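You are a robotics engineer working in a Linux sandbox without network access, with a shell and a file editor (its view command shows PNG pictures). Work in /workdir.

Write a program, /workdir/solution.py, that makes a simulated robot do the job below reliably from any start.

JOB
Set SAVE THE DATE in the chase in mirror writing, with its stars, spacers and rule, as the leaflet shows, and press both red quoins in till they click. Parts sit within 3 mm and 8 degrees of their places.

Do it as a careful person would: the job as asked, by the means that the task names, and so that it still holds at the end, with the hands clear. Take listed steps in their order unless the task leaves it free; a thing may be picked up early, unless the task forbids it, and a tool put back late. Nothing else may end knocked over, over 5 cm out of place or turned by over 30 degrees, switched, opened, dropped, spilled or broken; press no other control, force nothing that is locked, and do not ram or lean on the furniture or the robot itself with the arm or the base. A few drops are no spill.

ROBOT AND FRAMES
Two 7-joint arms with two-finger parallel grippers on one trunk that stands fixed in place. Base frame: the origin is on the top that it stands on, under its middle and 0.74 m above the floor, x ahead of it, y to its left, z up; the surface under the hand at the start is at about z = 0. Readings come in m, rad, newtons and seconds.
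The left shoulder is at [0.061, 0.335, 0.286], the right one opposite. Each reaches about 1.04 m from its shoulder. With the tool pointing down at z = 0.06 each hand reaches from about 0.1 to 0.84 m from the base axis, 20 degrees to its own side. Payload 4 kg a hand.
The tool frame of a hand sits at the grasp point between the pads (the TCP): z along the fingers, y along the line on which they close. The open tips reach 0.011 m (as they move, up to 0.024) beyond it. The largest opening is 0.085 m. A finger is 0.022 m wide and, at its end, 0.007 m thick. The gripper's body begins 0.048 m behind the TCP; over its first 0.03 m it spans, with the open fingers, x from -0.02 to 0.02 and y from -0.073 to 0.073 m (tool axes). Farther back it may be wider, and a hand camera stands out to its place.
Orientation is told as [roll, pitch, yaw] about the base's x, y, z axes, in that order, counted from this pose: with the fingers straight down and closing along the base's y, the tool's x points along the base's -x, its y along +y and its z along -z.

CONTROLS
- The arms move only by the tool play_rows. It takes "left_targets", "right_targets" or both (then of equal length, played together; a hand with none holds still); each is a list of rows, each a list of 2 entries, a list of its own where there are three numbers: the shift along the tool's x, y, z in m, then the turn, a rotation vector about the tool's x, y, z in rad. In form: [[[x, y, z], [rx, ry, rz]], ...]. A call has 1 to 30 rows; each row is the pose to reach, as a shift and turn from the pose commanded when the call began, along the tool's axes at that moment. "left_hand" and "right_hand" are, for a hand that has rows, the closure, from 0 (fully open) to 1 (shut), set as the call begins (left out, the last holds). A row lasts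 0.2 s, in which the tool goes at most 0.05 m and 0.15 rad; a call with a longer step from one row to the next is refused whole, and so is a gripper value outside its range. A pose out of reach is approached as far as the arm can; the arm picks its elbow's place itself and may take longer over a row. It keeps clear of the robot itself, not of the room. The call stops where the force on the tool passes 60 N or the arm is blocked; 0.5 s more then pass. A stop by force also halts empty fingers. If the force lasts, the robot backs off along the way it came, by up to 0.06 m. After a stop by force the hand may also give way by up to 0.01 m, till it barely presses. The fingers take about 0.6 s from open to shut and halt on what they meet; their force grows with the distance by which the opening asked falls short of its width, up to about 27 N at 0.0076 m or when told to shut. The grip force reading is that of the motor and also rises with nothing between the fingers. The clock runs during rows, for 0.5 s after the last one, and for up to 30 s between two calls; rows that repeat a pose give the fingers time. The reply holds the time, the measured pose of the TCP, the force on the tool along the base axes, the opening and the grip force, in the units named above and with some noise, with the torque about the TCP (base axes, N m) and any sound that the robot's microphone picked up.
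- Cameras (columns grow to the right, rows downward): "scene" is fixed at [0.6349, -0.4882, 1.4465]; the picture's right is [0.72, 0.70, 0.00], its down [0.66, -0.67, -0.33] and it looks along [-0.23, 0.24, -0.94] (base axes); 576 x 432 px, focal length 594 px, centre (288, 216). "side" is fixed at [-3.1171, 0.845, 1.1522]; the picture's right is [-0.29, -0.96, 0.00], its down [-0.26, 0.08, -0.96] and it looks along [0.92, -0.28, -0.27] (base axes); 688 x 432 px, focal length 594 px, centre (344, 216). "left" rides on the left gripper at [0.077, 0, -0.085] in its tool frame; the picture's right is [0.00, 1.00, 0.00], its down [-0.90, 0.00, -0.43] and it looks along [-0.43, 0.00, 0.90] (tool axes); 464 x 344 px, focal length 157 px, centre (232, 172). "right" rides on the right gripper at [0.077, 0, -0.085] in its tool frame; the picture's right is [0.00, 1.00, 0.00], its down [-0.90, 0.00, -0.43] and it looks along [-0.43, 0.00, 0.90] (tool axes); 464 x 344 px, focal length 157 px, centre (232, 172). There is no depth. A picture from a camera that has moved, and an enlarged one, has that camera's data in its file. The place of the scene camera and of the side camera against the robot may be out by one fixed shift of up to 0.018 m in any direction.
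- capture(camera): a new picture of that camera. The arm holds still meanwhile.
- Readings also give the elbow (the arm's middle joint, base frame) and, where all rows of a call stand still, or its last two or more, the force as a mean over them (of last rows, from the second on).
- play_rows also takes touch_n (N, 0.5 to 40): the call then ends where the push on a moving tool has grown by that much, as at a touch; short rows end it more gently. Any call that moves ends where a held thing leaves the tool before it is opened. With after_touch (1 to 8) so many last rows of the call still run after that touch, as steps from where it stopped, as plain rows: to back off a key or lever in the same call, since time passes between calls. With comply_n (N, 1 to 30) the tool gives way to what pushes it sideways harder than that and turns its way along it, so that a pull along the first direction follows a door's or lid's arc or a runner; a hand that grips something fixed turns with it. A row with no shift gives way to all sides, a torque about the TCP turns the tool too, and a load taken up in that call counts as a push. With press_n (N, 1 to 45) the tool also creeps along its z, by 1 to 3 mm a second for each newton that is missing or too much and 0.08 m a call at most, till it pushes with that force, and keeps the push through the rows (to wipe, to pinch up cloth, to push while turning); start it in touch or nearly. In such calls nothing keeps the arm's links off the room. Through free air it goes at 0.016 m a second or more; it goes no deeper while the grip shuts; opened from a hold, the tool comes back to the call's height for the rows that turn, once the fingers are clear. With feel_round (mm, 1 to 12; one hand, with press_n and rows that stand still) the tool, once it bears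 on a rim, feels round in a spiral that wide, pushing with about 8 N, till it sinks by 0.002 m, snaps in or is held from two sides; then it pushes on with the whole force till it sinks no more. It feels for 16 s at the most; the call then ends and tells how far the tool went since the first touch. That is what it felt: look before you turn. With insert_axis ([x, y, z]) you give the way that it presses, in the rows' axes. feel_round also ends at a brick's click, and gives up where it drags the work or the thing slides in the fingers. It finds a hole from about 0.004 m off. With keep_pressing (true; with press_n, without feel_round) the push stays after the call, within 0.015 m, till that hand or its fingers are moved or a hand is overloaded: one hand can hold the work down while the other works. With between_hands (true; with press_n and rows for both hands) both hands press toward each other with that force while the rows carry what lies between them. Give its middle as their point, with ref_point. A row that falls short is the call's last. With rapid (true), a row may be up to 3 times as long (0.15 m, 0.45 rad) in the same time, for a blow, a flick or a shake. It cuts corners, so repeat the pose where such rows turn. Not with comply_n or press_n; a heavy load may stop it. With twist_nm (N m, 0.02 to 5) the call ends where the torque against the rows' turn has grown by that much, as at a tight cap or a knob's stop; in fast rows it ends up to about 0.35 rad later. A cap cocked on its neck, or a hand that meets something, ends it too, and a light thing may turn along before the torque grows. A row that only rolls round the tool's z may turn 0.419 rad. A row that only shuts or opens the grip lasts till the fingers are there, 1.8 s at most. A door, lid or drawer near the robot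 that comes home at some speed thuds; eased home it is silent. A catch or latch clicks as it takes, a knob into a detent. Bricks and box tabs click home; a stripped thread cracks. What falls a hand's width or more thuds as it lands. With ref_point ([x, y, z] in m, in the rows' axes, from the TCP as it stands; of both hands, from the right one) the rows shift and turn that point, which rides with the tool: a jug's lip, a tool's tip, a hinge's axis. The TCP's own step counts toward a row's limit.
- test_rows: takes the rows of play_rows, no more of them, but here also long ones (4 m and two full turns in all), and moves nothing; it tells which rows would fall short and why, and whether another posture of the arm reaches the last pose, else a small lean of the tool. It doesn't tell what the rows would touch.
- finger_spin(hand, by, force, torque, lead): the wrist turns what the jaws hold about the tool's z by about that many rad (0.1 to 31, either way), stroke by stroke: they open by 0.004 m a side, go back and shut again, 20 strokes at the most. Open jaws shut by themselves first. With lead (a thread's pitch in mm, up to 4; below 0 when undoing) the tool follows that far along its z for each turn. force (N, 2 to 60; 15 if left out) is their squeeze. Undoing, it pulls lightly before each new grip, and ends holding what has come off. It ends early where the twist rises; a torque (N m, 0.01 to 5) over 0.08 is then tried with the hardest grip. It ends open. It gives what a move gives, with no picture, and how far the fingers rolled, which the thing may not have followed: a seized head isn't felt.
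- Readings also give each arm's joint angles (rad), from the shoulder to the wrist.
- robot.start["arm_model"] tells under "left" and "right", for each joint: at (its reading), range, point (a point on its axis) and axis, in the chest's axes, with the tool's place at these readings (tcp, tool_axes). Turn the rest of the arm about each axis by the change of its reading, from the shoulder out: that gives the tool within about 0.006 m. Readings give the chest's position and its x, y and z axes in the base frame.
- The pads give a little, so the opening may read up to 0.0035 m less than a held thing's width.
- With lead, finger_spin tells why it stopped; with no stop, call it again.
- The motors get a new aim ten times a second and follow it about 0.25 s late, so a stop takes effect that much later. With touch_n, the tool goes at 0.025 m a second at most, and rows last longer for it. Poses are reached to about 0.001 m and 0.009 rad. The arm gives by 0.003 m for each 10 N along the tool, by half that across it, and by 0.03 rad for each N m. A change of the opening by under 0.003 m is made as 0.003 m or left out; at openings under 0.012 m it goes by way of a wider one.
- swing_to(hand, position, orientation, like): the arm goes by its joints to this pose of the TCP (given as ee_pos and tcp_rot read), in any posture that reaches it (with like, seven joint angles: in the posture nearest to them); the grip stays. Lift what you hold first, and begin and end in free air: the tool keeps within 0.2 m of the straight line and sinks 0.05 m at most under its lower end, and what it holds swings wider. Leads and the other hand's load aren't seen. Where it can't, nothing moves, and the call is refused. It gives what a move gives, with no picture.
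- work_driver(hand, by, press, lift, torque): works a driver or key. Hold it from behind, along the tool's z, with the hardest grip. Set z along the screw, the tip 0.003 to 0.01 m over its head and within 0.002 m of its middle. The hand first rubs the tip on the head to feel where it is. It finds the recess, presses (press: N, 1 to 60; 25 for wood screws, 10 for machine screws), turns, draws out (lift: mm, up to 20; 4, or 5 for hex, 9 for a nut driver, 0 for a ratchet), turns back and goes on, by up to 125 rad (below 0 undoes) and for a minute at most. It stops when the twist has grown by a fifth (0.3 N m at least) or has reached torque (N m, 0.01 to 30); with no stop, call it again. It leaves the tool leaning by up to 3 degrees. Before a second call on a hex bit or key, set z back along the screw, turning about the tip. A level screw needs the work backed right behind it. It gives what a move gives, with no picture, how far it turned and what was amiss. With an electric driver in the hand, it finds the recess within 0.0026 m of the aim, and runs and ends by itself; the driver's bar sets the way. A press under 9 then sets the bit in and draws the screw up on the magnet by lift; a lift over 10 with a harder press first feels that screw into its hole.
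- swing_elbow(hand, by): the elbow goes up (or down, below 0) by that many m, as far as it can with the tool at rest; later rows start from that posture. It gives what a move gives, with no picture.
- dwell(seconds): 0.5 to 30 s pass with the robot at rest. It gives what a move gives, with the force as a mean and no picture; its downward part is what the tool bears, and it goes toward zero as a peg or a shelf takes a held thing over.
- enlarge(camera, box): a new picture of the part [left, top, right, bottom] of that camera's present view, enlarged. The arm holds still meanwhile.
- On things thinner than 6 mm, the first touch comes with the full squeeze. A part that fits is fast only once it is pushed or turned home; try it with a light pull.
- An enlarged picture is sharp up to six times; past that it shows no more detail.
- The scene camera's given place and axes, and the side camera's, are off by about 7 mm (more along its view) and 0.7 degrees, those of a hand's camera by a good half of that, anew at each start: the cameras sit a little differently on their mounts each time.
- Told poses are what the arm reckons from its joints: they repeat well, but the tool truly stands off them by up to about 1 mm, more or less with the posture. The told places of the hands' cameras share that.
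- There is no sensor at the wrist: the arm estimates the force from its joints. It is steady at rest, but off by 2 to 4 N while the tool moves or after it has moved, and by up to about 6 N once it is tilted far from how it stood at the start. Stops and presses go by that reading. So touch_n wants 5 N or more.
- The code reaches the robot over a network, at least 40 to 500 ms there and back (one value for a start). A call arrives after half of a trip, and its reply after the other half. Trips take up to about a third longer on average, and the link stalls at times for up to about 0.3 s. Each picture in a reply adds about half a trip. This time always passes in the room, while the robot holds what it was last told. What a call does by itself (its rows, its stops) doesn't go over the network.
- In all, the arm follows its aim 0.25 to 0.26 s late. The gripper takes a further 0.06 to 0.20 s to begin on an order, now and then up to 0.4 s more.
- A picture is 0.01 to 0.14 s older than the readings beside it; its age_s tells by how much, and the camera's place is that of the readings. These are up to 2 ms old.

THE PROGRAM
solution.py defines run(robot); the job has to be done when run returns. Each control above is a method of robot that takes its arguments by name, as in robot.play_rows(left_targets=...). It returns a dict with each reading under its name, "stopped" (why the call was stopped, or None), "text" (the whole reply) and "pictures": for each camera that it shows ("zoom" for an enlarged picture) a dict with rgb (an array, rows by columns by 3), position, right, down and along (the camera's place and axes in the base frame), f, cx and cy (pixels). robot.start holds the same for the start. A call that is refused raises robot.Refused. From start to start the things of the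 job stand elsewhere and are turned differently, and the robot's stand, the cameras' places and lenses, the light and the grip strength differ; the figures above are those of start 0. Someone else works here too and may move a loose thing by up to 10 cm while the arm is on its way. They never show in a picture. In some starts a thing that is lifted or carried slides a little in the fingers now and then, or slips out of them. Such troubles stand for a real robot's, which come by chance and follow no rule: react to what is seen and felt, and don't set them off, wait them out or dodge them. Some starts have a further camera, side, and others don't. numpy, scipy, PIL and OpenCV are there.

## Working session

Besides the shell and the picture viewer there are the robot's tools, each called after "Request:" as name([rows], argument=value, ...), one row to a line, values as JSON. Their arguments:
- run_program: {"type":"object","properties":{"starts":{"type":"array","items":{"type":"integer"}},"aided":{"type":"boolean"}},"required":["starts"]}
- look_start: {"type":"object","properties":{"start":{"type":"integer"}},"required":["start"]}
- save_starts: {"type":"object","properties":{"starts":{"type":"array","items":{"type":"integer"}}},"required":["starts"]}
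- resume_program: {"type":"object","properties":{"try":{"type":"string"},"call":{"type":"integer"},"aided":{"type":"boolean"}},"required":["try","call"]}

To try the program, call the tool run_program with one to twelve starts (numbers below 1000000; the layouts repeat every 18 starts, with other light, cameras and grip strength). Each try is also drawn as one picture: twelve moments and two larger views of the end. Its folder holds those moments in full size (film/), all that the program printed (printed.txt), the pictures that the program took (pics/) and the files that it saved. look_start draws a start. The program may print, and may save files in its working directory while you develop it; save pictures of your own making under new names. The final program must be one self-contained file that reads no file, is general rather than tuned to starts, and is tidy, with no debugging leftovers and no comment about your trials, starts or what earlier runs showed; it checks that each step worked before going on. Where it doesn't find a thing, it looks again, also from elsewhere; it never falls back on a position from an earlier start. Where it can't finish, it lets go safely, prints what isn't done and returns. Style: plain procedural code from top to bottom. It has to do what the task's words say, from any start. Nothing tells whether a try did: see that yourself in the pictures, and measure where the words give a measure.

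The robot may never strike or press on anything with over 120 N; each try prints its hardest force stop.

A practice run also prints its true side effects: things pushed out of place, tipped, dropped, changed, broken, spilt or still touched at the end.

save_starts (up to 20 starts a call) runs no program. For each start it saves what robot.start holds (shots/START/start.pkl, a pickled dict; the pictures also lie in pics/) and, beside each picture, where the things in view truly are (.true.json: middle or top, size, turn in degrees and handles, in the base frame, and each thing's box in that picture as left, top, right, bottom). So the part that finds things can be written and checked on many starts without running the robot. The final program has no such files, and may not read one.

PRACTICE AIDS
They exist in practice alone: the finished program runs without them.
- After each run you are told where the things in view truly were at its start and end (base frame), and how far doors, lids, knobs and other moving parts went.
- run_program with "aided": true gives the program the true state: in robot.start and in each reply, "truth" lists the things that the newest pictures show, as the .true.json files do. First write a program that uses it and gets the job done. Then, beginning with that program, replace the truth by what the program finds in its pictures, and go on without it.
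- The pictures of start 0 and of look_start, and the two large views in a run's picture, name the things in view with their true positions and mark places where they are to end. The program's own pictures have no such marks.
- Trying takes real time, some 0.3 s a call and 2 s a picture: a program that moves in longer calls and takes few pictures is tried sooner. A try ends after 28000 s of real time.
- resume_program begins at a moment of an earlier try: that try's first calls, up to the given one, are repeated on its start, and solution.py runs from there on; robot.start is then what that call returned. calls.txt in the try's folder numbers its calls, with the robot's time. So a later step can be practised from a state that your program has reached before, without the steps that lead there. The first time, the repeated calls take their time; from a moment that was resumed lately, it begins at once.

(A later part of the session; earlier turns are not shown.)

View /workdir/runs/022_start47/film.png

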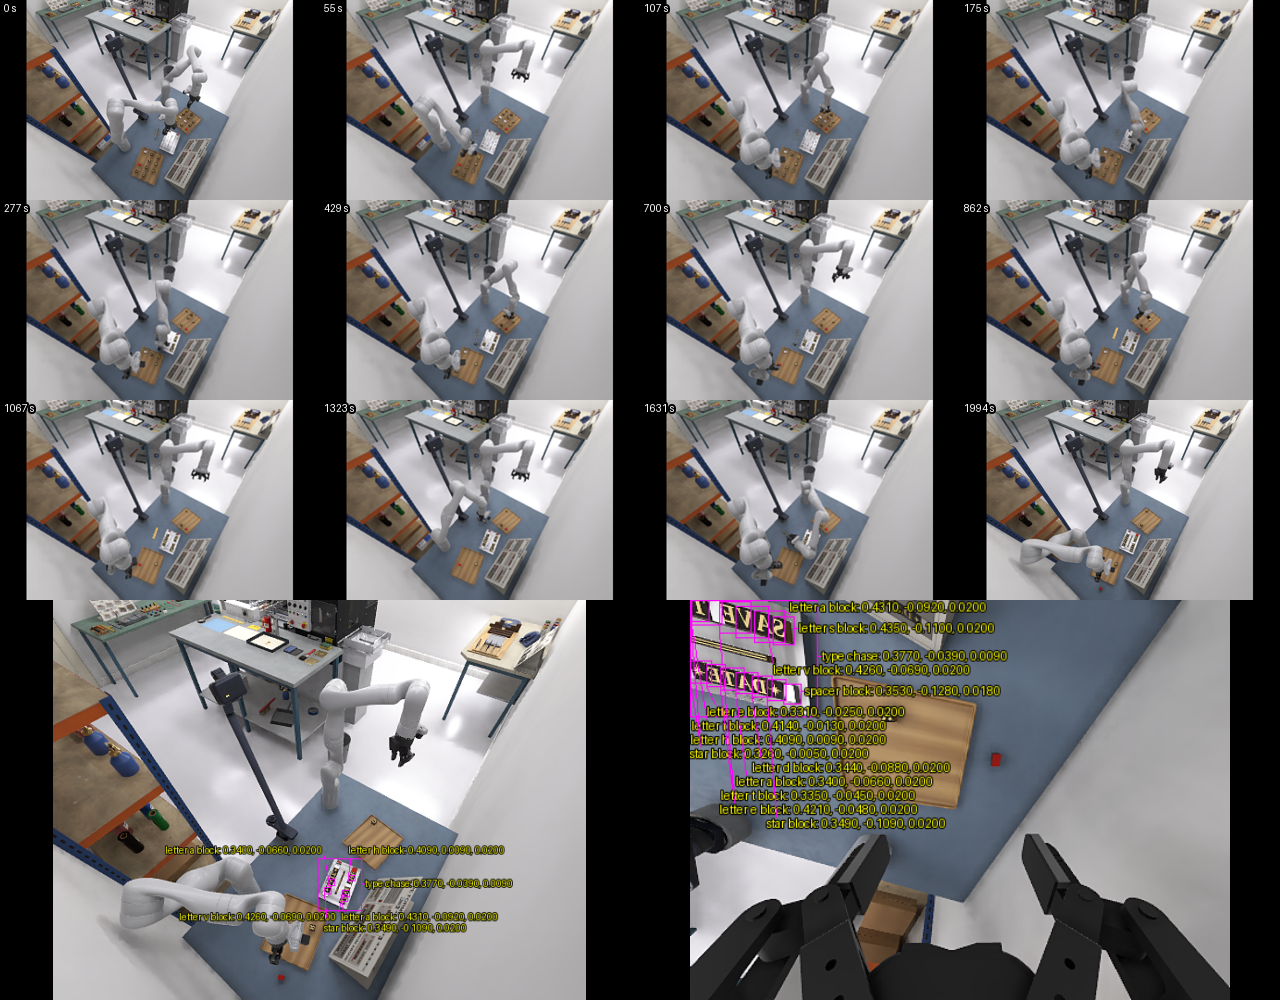

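```bash
cd /workdir && wc -l src/*.py && cat src/a_head.py src/b_see.py
```

```text
  156 src/a_head.py
  377 src/b_see.py
  166 src/b_tell.py
   83 src/c_reach.py
  451 src/d_move.py
  259 src/e_plan.py
  385 src/f_job.py
 1877 total
"""Sets SAVE THE DATE in the chase, lays the rule and presses both quoins in.

Lengths are in metres and poses are 4 x 4 matrices. The frame of a part lies in the middle of
the top of its body, with x along the row, y toward the head of the letter and z up. The frame
of the chase lies in the middle of its top, with the red marks toward -x.

Everything is found with the hands' cameras. Each part is looked at before it is taken, in the
fingers, and in its place. One that has slipped or been moved is searched for, stood upright on a
free spot if need be, and taken afresh.
"""
import math
import re
from contextlib import suppress
from functools import lru_cache
from itertools import product
from types import SimpleNamespace

import cv2
import numpy as np
from scipy import ndimage
from scipy.optimize import least_squares
from scipy.spatial.transform import Rotation

# The forme as the leaflet shows it: each row from its closed end to its red mark.
ROWS = ((0.042, ("S", "A", "V", "E", "spacer", "T", "H", "E")),
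        (-0.042, ("spacer", "star", "D", "A", "T", "E", "star", "spacer")))

# The parts: along the row, across it, and the heights of the body and of the raised face.
WIDTH = {"S": 0.0158, "A": 0.0227, "V": 0.0232, "E": 0.0197, "T": 0.0208, "H": 0.0238,
         "D": 0.0213, "R": 0.0230, "N": 0.0223, "O": 0.0221, "star": 0.0226,
         "spacer": 0.0160, "quoin": 0.0160, "rule": 0.1200}
DEPTH = dict.fromkeys(WIDTH, 0.0254) | {"rule": 0.0080}
BODY = 0.0205
RELIEF = 0.0025
RULE_STRIPES = 0.117
QUOIN_TAPER, QUOIN_SOLE = 0.0065, 0.009
PLAIN = ("spacer", "quoin", "rule")
SYMMETRIC = ("H", "O", "star") + PLAIN

# Outlines of the raised faces as seen from above, in tenths of a millimetre.
GLYPHS = {
@@GLYPHS@@    "rule": "-585,8 585,8 585,28 -585,28 / -585,-28 585,-28 585,-8 -585,-8",
}

# The chase, the trays and the table.
CHASE_SIZE = (0.210, 0.144)
CHASE_TOP = 0.018
CHASE_BEVEL = 0.0013
CHANNEL_FLOOR = 0.008
CHANNEL_END = 0.0898
RED_MARK = (-0.0973, 0.0113, 0.0239)  # x, length, width
CHANNELS = ((0.042, 0.1796, 0.027), (-0.042, 0.1796, 0.027), (0.0, 0.122, 0.010))  # y, length, width
TRAY_FLOOR = 0.005
TRAY_RIM, RIM_WIDTH = 0.011, 0.009
TABLE_COLOUR = np.array([0.74, 0.86, 1.0])

# The robot.
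SIDE = {"left": 1, "right": -1}
SHOULDER = {hand: np.array([0.06, 0.33 * side, 0.286]) for hand, side in SIDE.items()}
COLUMNS = ((0.06, 0.33, 0.07), (0.06, -0.33, 0.07), (-0.03, 0.0, 0.04))  # arm bases and mast: x, y, radius
UPPER_ARM, FOREARM, WRIST_TO_TCP = 0.421, 0.3145, 0.3095
NEAREST_WRIST, FARTHEST_WRIST = 0.243, 0.712
CAMERA = np.array([0.077, 0.0, -0.085])
TIP = 0.0243  # how far the nearly shut fingertips reach beyond the TCP
PAD = 0.011  # half the width of a finger
FULL_OPENING = 0.085
DOWN = np.diag([-1.0, 1.0, -1.0, 1.0])
BITE = 0.008  # how far below the top of a part the fingertips take hold
FINGER_SLACK = 0.005  # the gap between a part and each opened finger
CARRY_HEIGHT = 0.045
HALF_TURN = np.diag([-1.0, -1.0, 1.0, 1.0])


class Mishap(Exception):
    """A step did not work out and has to be tried afresh."""


class Stuck(Exception):
    """The job cannot go on."""


# ---------------------------------------------------------------------------------- geometry

def pose(position=(0, 0, 0), yaw=0.0, pitch=0.0, roll=0.0):
    (cy, cp, cr), (sy, sp, sr) = ([f(a) for a in (yaw, pitch, roll)] for f in (math.cos, math.sin))
    return np.array([[cy * cp, cy * sp * sr - sy * cr, cy * sp * cr + sy * sr, position[0]],
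                     [sy * cp, sy * sp * sr + cy * cr, sy * sp * cr - cy * sr, position[1]],
                     [-sp, cp * sr, cp * cr, position[2]],
                     [0, 0, 0, 1]])


def tool_pose(position, yaw=0.0, pitch=0.0, roll=0.0):
    """A pose of the tool, with the angles counted as the robot does, from pointing down."""
    return pose(position, yaw, pitch, roll) @ DOWN


def angles(tool):
    """The yaw, pitch and roll of a tool pose."""
    matrix = tool @ DOWN
    x, y, z = matrix[2, :3]
    return heading(matrix), math.atan2(-x, math.hypot(y, z)), math.atan2(y, z)


def straightened(tool):
    """The tool pose with no more than a slight lean."""
    yaw, pitch, _ = angles(tool)
    return tool_pose(tool[:3, 3], yaw, np.clip(pitch, -0.35, 0.35))


def joined(rotation, position=(0, 0, 0)):
    return np.r_[np.c_[rotation, position], [[0, 0, 0, 1]]]


def twisted(matrix, change):
    """The pose after a shift and a rotation vector, both along its own axes."""
    return matrix @ joined(cv2.Rodrigues(np.array(change[3:6], float))[0], change[:3])


def raised(matrix, height):
    return pose((0, 0, height)) @ matrix


def apply(matrix, points):
    return np.asarray(points) @ matrix[:3, :3].T + matrix[:3, 3]


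def heading(matrix):
    return np.arctan2(matrix[1, 0], matrix[0, 0])


def wrap(angle):
    return (angle + np.pi) % (2 * np.pi) - np.pi


def apart(a, b):
    """The distance of two poses over the table."""
    return np.linalg.norm(a[:2, 3] - b[:2, 3])


def size_of(kind):
    return np.array([WIDTH[kind], DEPTH[kind], BODY + RELIEF * (kind in GLYPHS)])


def rectangle(width, depth, x=0.0, y=0.0):
    return np.array([[-1, -1], [1, -1], [1, 1], [-1, 1]]) * [width / 2, depth / 2] + [x, y]


def corners(place, width, depth):
    """The corners of a rectangle about a pose."""
    return apply(place, np.c_[rectangle(width, depth), np.zeros(4)])


def disc(radius):
    return cv2.getStructuringElement(cv2.MORPH_ELLIPSE, (2 * radius + 1, 2 * radius + 1))


# ---------------------------------------------------------------------------------- pictures

def make_view(picture, mount, gains):
    """A picture with the pose of its camera, corrected by mount, and its colours balanced."""
    u, _, v = np.linalg.svd(np.stack([picture[k] for k in ("right", "down", "along")], axis=1))
    told = joined(u @ v, picture["position"])
    return SimpleNamespace(told=told, pose=told @ mount, f=picture["f"], shades={},
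                           centre=np.array([picture["cx"], picture["cy"]]) - 0.5,
                           rgb=(picture["rgb"] * gains).astype(np.float32))


def project(view, points):
    """The pixels at which a view shows points of the base frame."""
    local = (np.asarray(points) - view.pose[:3, 3]) @ view.pose[:3, :3]
    return view.centre + view.f * local[..., :2] / np.maximum(local[..., 2:], 1e-3)


def sample(image, pixels, outside=np.nan):
    pixels = np.clip(pixels, -10, 5000).astype(np.float32)
    return cv2.remap(image, pixels[..., 0], pixels[..., 1], cv2.INTER_LINEAR,
                     borderMode=cv2.BORDER_CONSTANT, borderValue=(outside,) * 3)


def grid(frame, columns, rows, pitch):
    """The points of a plan about a frame: columns go along its x, rows against its y."""
    j, i = np.meshgrid(np.arange(columns) - (columns - 1) / 2, np.arange(rows) - (rows - 1) / 2)
    return apply(frame, np.stack([j, -i, 0 * j], axis=-1) * pitch)


def shade_of(rgb, name):
    """A grey picture in which the named surface is brighter than what surrounds it."""
    r, g, b = np.moveaxis(rgb, -1, 0)
    if name == "gold":
        return g * g / 255
    if name == "face":
        return -16 * np.sqrt(r)
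    if name == "spacer":
        return np.minimum(r, b) - 0.5 * np.abs(r - b)
    if name == "quoin":
        return np.maximum(r - 1.5 * g, 0)
    if name == "mark":
        return r - g
    return -2 * np.abs(b - r)


def shade(view, name):
    if name not in view.shades:
        view.shades[name] = cv2.GaussianBlur(shade_of(view.rgb, name), (0, 0), 0.7)
    return view.shades[name]


def surfaces(rgb):
    """Masks of what has the colour of the table, of wood and of bare metal."""
    r, g, b = np.moveaxis(rgb, -1, 0)
    blue = (b - r) / (b + r + 1)
    wood = (blue < -0.18) & (g > 0.55 * r) & (g < 0.87 * r)
    return (blue > 0.1) & (b > 30), wood, np.abs(blue) < 0.08


def colour_gains(view):
    """The gains that give the table its true colour."""
    points = grid(pose((0.3, 0, 0)), 50, 100, 0.008)
    colours = sample(view.rgb, project(view, points)).reshape(-1, 3)
    colours = colours[colours.min(axis=1) > 40]
    blue = colours[:, 2] / colours[:, 0]
    gains = TABLE_COLOUR / np.median(colours[blue > np.percentile(blue, 70)], axis=0)
    return gains / gains.mean()


# ------------------------------------------------------------------------------ edge fitting

def glyph(kind):
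    return [np.array([corner.split(",") for corner in loop.split()], float) / 1e4
            for loop in GLYPHS[kind].split("/")]


def edges(name, loops, z, spacing):
    """Points with their tangents along outlines that have the named surface on their left."""
    points, tangents = [], []
    for loop in loops:
        for a, b in zip(loop, np.roll(loop, -1, axis=0)):
            length = np.linalg.norm(b - a)
            count = max(int(length / spacing), int(length > 0.0012))
            for share in (np.arange(count) + 1) / (count + 1):
                points.append([*(a + share * (b - a)), z])
                tangents.append([*((b - a) / length), 0])
    return name, np.array(points), np.array(tangents)


@lru_cache(None)
def outline(kind):
    """The edges by which a thing is fitted to a picture, in its own frame."""
    if kind == "chase":
        marks = [rectangle(*RED_MARK[1:], RED_MARK[0], y) for y, _ in ROWS]
        return [edges("metal", [rectangle(*CHASE_SIZE)], -CHASE_BEVEL, 0.002),
                edges("mark", marks, 0, 0.002)]
    if kind == "rule":
        ends = [np.array([loop[k], loop[k + 1]]) for loop in glyph(kind) for k in (1, -1)]
        name, points, tangents = edges("gold", ends, RELIEF, 0.0003)
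        outward = points[:, 0] * tangents[:, 1] > 0
        return [edges("gold", glyph(kind), RELIEF, 0.003), (name, points[outward], tangents[outward])]
    if kind in GLYPHS:
        face = rectangle(WIDTH[kind], DEPTH[kind])
        return [edges("gold", glyph(kind), RELIEF, 0.0008), edges("face", [face], 0, 0.002)]
    bevels = 0.0008 if kind == "spacer" else 0.0003
    return [edges(kind, [rectangle(WIDTH[kind] - bevels, DEPTH[kind] - bevels)], 0, 0.0008)]


def match_edges(view, kind, place, reach):
    """For each point of the outline in view, the best edge within reach of it in the picture."""
    found = []
    steps = np.linspace(-1, 1, 41)
    for name, points, tangents in outline(kind):
        placed = apply(place, points)
        pixels = project(view, placed)
        along = project(view, apply(place, points + 1e-4 * tangents)) - pixels
        normals = np.stack([-along[:, 1], along[:, 0]], axis=1)
        normals /= np.linalg.norm(normals, axis=1, keepdims=True) + 1e-12
        scale = np.linalg.norm(placed - view.pose[:3, 3], axis=1) / view.f
        span = np.maximum(reach / scale, 1.5)
        line = pixels[:, None] + (span[:, None] * steps)[..., None] * normals[:, None]
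        fall = (sample(shade(view, name), line - 0.6 * normals[:, None])
                - sample(shade(view, name), line + 0.6 * normals[:, None]))
        seen = np.isfinite(fall).all(axis=1)
        fall = np.nan_to_num(fall)
        best = np.argmax(fall * (1 - 0.4 * steps ** 2), axis=1)
        rows = np.arange(len(best))
        strength = fall[rows, best]
        near = np.abs(steps - steps[best, None]) * span[:, None] < 1.0
        weight = np.maximum(fall - 0.6 * strength[:, None], 0) * near + 1e-9
        offset = span * (weight @ steps) / weight.sum(axis=1)
        typical = np.percentile(strength[seen], 75) if seen.any() else 0
        good = (strength > max(5, 0.2 * typical)) & (best > 0) & (best < len(steps) - 1)
        found.append([x[seen] for x in (points, pixels + offset[:, None] * normals, normals, scale, good)])
    return [np.concatenate(column) for column in zip(*found)]


def fit(view, kind, place, free=(0, 1, 5), reaches=(0.002, 0.001, 0.0007)):
    """Moves a pose along the free ones of its six axes till its outline lies on the picture's
    edges. Gives the pose and the share of the whole outline that was found there."""
    total = sum(len(points) for _, points, _ in outline(kind))
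    axes = np.eye(6)[list(free)]
    for reach in reaches:
        points, targets, normals, scale, good = match_edges(view, kind, place, reach)
        if good.sum() < 12:
            return place, 0.0

        def misses(trial):
            return ((project(view, apply(trial, points)) - targets) * normals).sum(axis=1) * scale

        for _ in range(4):
            miss = misses(place)
            slopes = np.stack([(misses(twisted(place, 1e-5 * a)) - miss) / 1e-5 for a in axes], axis=1)
            weighted = slopes.T * good / (1 + (miss / (0.25 * reach)) ** 2)
            damping = np.diag(np.where(np.array(free) < 3, 1e-2, 1e-6))
            place = twisted(place, -np.linalg.solve(weighted @ slopes + damping, weighted @ miss) @ axes)
    close = np.abs(misses(place)) < np.maximum(0.0003, 0.5 * scale)
    return place, (good & close).sum() / total


# ---------------------------------------------------------------------------- finding things

# Plans are fine pictures of a few blocks from straight above; maps are coarse ones of the whole table.
PLAN_PITCH = 0.0008
PATCH = 43
MAP_PITCH = 0.004
MAP_FRAME = pose((0.34, 0, 0))
MAP_POINTS = grid(MAP_FRAME, 221, 381, MAP_PITCH)


@lru_cache(None)
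def templates(name):
    """Plan views of the tops of the parts with the named surface, in steps of five degrees."""
    kinds = [k for k in GLYPHS if k != "rule"] if name == "gold" else [name]
    labels, values, masks = [], [], []

    def drawn(loops, yaw):
        canvas = np.zeros((4 * PATCH, 4 * PATCH), np.float32)
        turned = [loop @ pose(yaw=yaw)[:2, :2].T * [1, -1] for loop in loops]
        scaled = [np.round(16 * (4 * loop / PLAN_PITCH + 2 * PATCH - 0.5)) for loop in turned]
        cv2.fillPoly(canvas, [loop.astype(np.int32) for loop in scaled], 1.0, shift=4)
        return cv2.resize(canvas, (PATCH, PATCH), interpolation=cv2.INTER_AREA)

    for kind in kinds:
        rim = 0.0 if kind in GLYPHS else 0.006
        loops = glyph(kind) if kind in GLYPHS else [rectangle(WIDTH[kind], DEPTH[kind])]
        for yaw in np.radians(np.arange(0, 180 if kind in SYMMETRIC else 360, 5)):
            mask = drawn([rectangle(WIDTH[kind] + rim, DEPTH[kind] + rim)], yaw).ravel() > 0.9
            value = cv2.GaussianBlur(drawn(loops, yaw), (0, 0), 0.7).ravel()
            value = (value - value[mask].mean()) * mask
            labels.append((kind, yaw))
            values.append(value / np.linalg.norm(value))
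            masks.append(mask)
    return labels, np.array(values, np.float32), np.array(masks, np.float32)


def recognise(view, name, point):
    """The part with the named surface whose top best matches the picture near a point."""
    labels, values, masks = templates(name)
    slack = 7
    points = grid(pose(point), PATCH + 2 * slack, PATCH + 2 * slack, PLAN_PITCH)
    plan = sample(shade(view, name), project(view, points), 0)
    windows = np.lib.stride_tricks.sliding_window_view(plan - plan.mean(), (PATCH, PATCH))
    windows = windows.reshape(-1, PATCH * PATCH)
    spread = (windows ** 2) @ masks.T - (windows @ masks.T) ** 2 / masks.sum(axis=1)
    scores = windows @ values.T / np.sqrt(np.maximum(spread, 0) + 9 * masks.sum(axis=1))
    window, best = np.unravel_index(np.argmax(scores), scores.shape)
    i, j = divmod(window, 2 * slack + 1)
    kind, yaw = labels[best]
    middle = points[i + PATCH // 2, j + PATCH // 2] - [0, 0, RELIEF * (kind in GLYPHS)]
    return kind, pose(middle, yaw), scores.max()


def on_chase(chase, point, margin=0.0):
    local = apply(np.linalg.inv(chase), point)[..., :2]
    return np.all(np.abs(local) < np.array(CHASE_SIZE) / 2 + margin, axis=-1)


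def ground_under(view, point):
    """The height of the tray or table that a part seen at this point stands on, or None."""
    turns = np.linspace(0, 2 * np.pi, 48, endpoint=False)
    ring = np.stack([np.cos(turns), np.sin(turns), 0 * turns], axis=1)
    around = np.array([[point[0], point[1], 0.012] + radius * ring for radius in (0.024, 0.030)])
    table, wood, _ = surfaces(sample(view.rgb, project(view, around)))
    if (table | wood).mean() < 0.25:
        return None
    return TRAY_FLOOR if wood.sum() > 1.3 * table.sum() else 0.0


def at_height(view, point, z):
    """The point at height z on the same line of sight."""
    eye = view.pose[:3, 3]
    return eye + (point - eye) * (z - eye[2]) / (point[2] - eye[2])


def find_blocks(view, middle, radius, chase, free=(0, 1, 5)):
    """The letters, stars, spacers and quoins that stand off the chase in a square about the middle."""
    size = 2 * int(radius / PLAN_PITCH) + PATCH
    points = grid(pose((middle[0], middle[1], TRAY_FLOOR + BODY)), size, size, PLAN_PITCH)
    plan = sample(cv2.GaussianBlur(view.rgb, (0, 0), 0.7), project(view, points))
    if np.isnan(plan).all():
        return []
    r, g, b = np.moveaxis(plan, -1, 0)
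    level = np.nanmedian(np.maximum(r, b))
    strokes = cv2.morphologyEx(np.log(np.nan_to_num(g, nan=level) + 10), cv2.MORPH_TOPHAT, disc(6))
    pale = (np.abs(b - r) < 0.09 * (b + r)) & (b > 0.5 * level)
    red = (r > 2 * g) & (r > 2 * b) & (r > 0.3 * level)
    evidence = {"gold": 12 * np.maximum(strokes - 0.3, 0) * (g > b), "spacer": pale,
                "quoin": red * np.nan_to_num(r) / np.percentile(r[red], 90) if red.any() else red}
    blocks = []
    for name, weight in evidence.items():
        smooth = cv2.GaussianBlur(weight.astype(np.float32), (0, 0), 8)
        wide = cv2.GaussianBlur(weight.astype(np.float32), (0, 0), 20)
        peaks = (smooth == ndimage.maximum_filter(smooth, 17)) & (smooth - wide > 0.12)
        for point in points[peaks]:
            ground = ground_under(view, point)
            if ground is None or on_chase(chase, point, 0.02 if name == "spacer" else 0.005):
                continue
            seen = at_height(view, point, ground + BODY + RELIEF * (name == "gold"))
            kind, place, likeness = recognise(view, name, seen)
            if likeness < 0.6:
                continue
            turns = (0, np.pi / 2) if kind == "star" else (0, np.pi) if kind == "S" else (0,)
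            found, support = max((fit(view, kind, place @ pose(yaw=turn), free) for turn in turns),
                                 key=lambda result: result[1])
            if support > (0.35 if likeness > 0.86 else 0.55):
                place = pose(at_height(view, found[:3, 3], ground + BODY), heading(found))
                blocks.append(SimpleNamespace(kind=kind, pose=place, score=likeness + support))
    blocks.sort(key=lambda block: -block.score)
    return [a for k, a in enumerate(blocks) if all(apart(a.pose, b.pose) > 0.013 for b in blocks[:k])]


def cells(plan, points):
    """The columns and rows of points in a map of the table, of any fineness."""
    size = np.array(plan.shape[::-1])
    pitch = MAP_PITCH * len(MAP_POINTS) / len(plan)
    local = (np.asarray(points)[..., :2] - MAP_FRAME[:2, 3]) * [1, -1] / pitch + (size - 1) / 2
    return np.clip(np.rint(local).astype(np.int32), 0, size - 1)


def look_up(plan, points):
    spots = cells(plan, points)
    return plan[spots[..., 1], spots[..., 0]]


def map_view(view, z):
    return sample(view.rgb, project(view, MAP_POINTS + [0, 0, z]))


def find_trays(view):
    """The large patches of wood that have the table round them."""
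    table, wood, _ = surfaces(map_view(view, TRAY_FLOOR))
    wood = cv2.morphologyEx(wood.astype(np.uint8), cv2.MORPH_OPEN, disc(1))
    labels, count = ndimage.label(ndimage.binary_fill_holes(cv2.morphologyEx(wood, cv2.MORPH_CLOSE, disc(3))))
    trays = []
    for patch in (labels == k + 1 for k in range(count)):
        border = cv2.dilate(patch.astype(np.uint8), disc(5)).astype(bool) & ~patch
        if patch.sum() * MAP_PITCH ** 2 > 0.015 and table[border].mean() > 0.3:
            trays.append(SimpleNamespace(middle=MAP_POINTS[patch].mean(axis=0), area=patch))
    return trays


def find_chase(view):
    """The pose of the chase from a view of most of it, or None."""
    plan = map_view(view, CHASE_TOP)
    table, wood, metal = surfaces(plan)
    evidence = metal.astype(np.float32) - (table | wood)
    redness = np.nan_to_num(np.clip((plan[..., 0] - plan[..., 1]) / (plan[..., 0] + 1) - 0.3, 0, 0.2)) * 5
    local = grid(np.eye(4), 81, 81, MAP_PITCH)
    guesses = []
    for yaw in np.radians(np.arange(0, 360, 4)):
        x, y, _ = np.moveaxis(apply(pose(yaw=-yaw), local), -1, 0)
        beyond = np.maximum(np.abs(x) - CHASE_SIZE[0] / 2, np.abs(y) - CHASE_SIZE[1] / 2)
        body, border = (beyond < 0) & (beyond > -0.016), (beyond > 0) & (beyond < 0.016)
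        marks = (np.abs(x - RED_MARK[0]) < 0.006) & (np.abs(np.abs(y) - ROWS[0][0]) < 0.012)
        score = (cv2.filter2D(evidence, -1, body / body.sum() - border / border.sum())
                 + cv2.filter2D(redness.astype(np.float32), -1, 0.6 * marks / marks.sum()))
        guesses.append((score.max(), yaw, MAP_POINTS.reshape(-1, 3)[np.argmax(score)]))
    score, yaw, middle = max(guesses, key=lambda guess: guess[0])
    if score < 1.0:
        return None
    place, _ = fit(view, "chase", pose(middle + [0, 0, CHASE_TOP], yaw), reaches=(0.008, 0.004, 0.002))
    turned = place @ pose(yaw=np.pi)
    marks = np.array([[[RED_MARK[0], y + side, 0] for y, _ in ROWS] for side in (-0.006, 0, 0.006)])
    red = [np.mean(sample(shade(view, "mark"), project(view, apply(p, marks)), 0)) for p in (place, turned)]
    if abs(red[0] - red[1]) < 15:
        return None
    return place if red[0] > red[1] else turned


def shows_chase(view, place):
    """Whether the view has metal just inside this outline of the chase and table just outside."""
    _, points, tangents = outline("chase")[0]
    inward = 0.003 * np.cross([0, 0, 1], tangents)
    pixels = project(view, apply(place, [points + inward, points - inward]))
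    r, _, b = np.moveaxis(sample(cv2.GaussianBlur(view.rgb, (0, 0), 0.7), pixels), -1, 0)
    inside, outside = (b - r) / (b + r + 1)
    edge = (outside - inside > 0.06) & (np.abs(inside) < 0.1)
    ends = np.abs(tangents[:, 1]) > 0.5
    return edge[ends].sum() >= 16 and edge[~ends].sum() >= 80 and (inside > 0.1).sum() < 8


def find_rule(view, middle=(0.32, 0.0), size=(0.6, 1.3)):
    """The rough pose of the rule: the brass bar that has the blue table on both sides."""
    pitch = 0.002
    points = grid(pose((*middle, BODY + RELIEF)), int(size[0] / pitch), int(size[1] / pitch), pitch)
    plan = sample(view.rgb, project(view, points))
    r, g, b = np.moveaxis(plan, -1, 0)
    table, wood, _ = surfaces(plan)
    trays = cv2.morphologyEx(wood.astype(np.uint8), cv2.MORPH_CLOSE, disc(9))
    trays = cv2.dilate(cv2.morphologyEx(trays, cv2.MORPH_OPEN, disc(14)), disc(6)) > 0
    brass = (g - b > 0.08 * (g + b)) & (g > 0.7 * r) & ~trays
    labels, count = ndimage.label(cv2.dilate(brass.astype(np.uint8), disc(1)))
    bars = []
    for k in np.flatnonzero(np.bincount(labels[brass], minlength=count + 1) > 60):
        patch = (labels == k) & brass
        spots = points[patch][:, :2]
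        centre = np.average(spots, axis=0, weights=g[patch] ** 4)
        axes = np.linalg.svd(spots - spots.mean(axis=0), full_matrices=False)[2]
        length, width = np.ptp(spots @ axes.T, axis=0)
        border = (cv2.dilate(patch.astype(np.uint8), disc(7)) > cv2.dilate(patch.astype(np.uint8), disc(3)))
        if 0.09 < length < 0.15 and width < 0.04 and table[border].mean() > 0.4:
            bars.append((table[border].mean(), pose((*centre, BODY), np.arctan2(axes[0, 1], axes[0, 0]))))
    return max(bars, key=lambda bar: bar[0])[1] if bars else None


def fit_rule(view, place, free=(0, 1, 5)):
    """Fits the rule from a rough pose: first across it, then by the end that is nearer the camera."""
    place, _ = fit(view, "rule", place, (1, 5), (0.0015, 0.001))
    near = np.sign(apply(np.linalg.inv(place), view.pose[:3, 3])[0])
    shifts = np.arange(-0.03, 0.03, 0.0002)
    stripes = [[(near * (RULE_STRIPES / 2 + shift), y, RELIEF) for shift in shifts] for y in (-0.0018, 0.0018)]
    profile = sample(shade(view, "gold"), project(view, apply(place, stripes))).mean(axis=0)
    fall = np.nan_to_num(-ndimage.gaussian_filter1d(profile, 3, order=1))
    return fit(view, "rule", place @ pose((near * shifts[np.argmax(fall)], 0, 0)), free, (0.001, 0.0007))
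```

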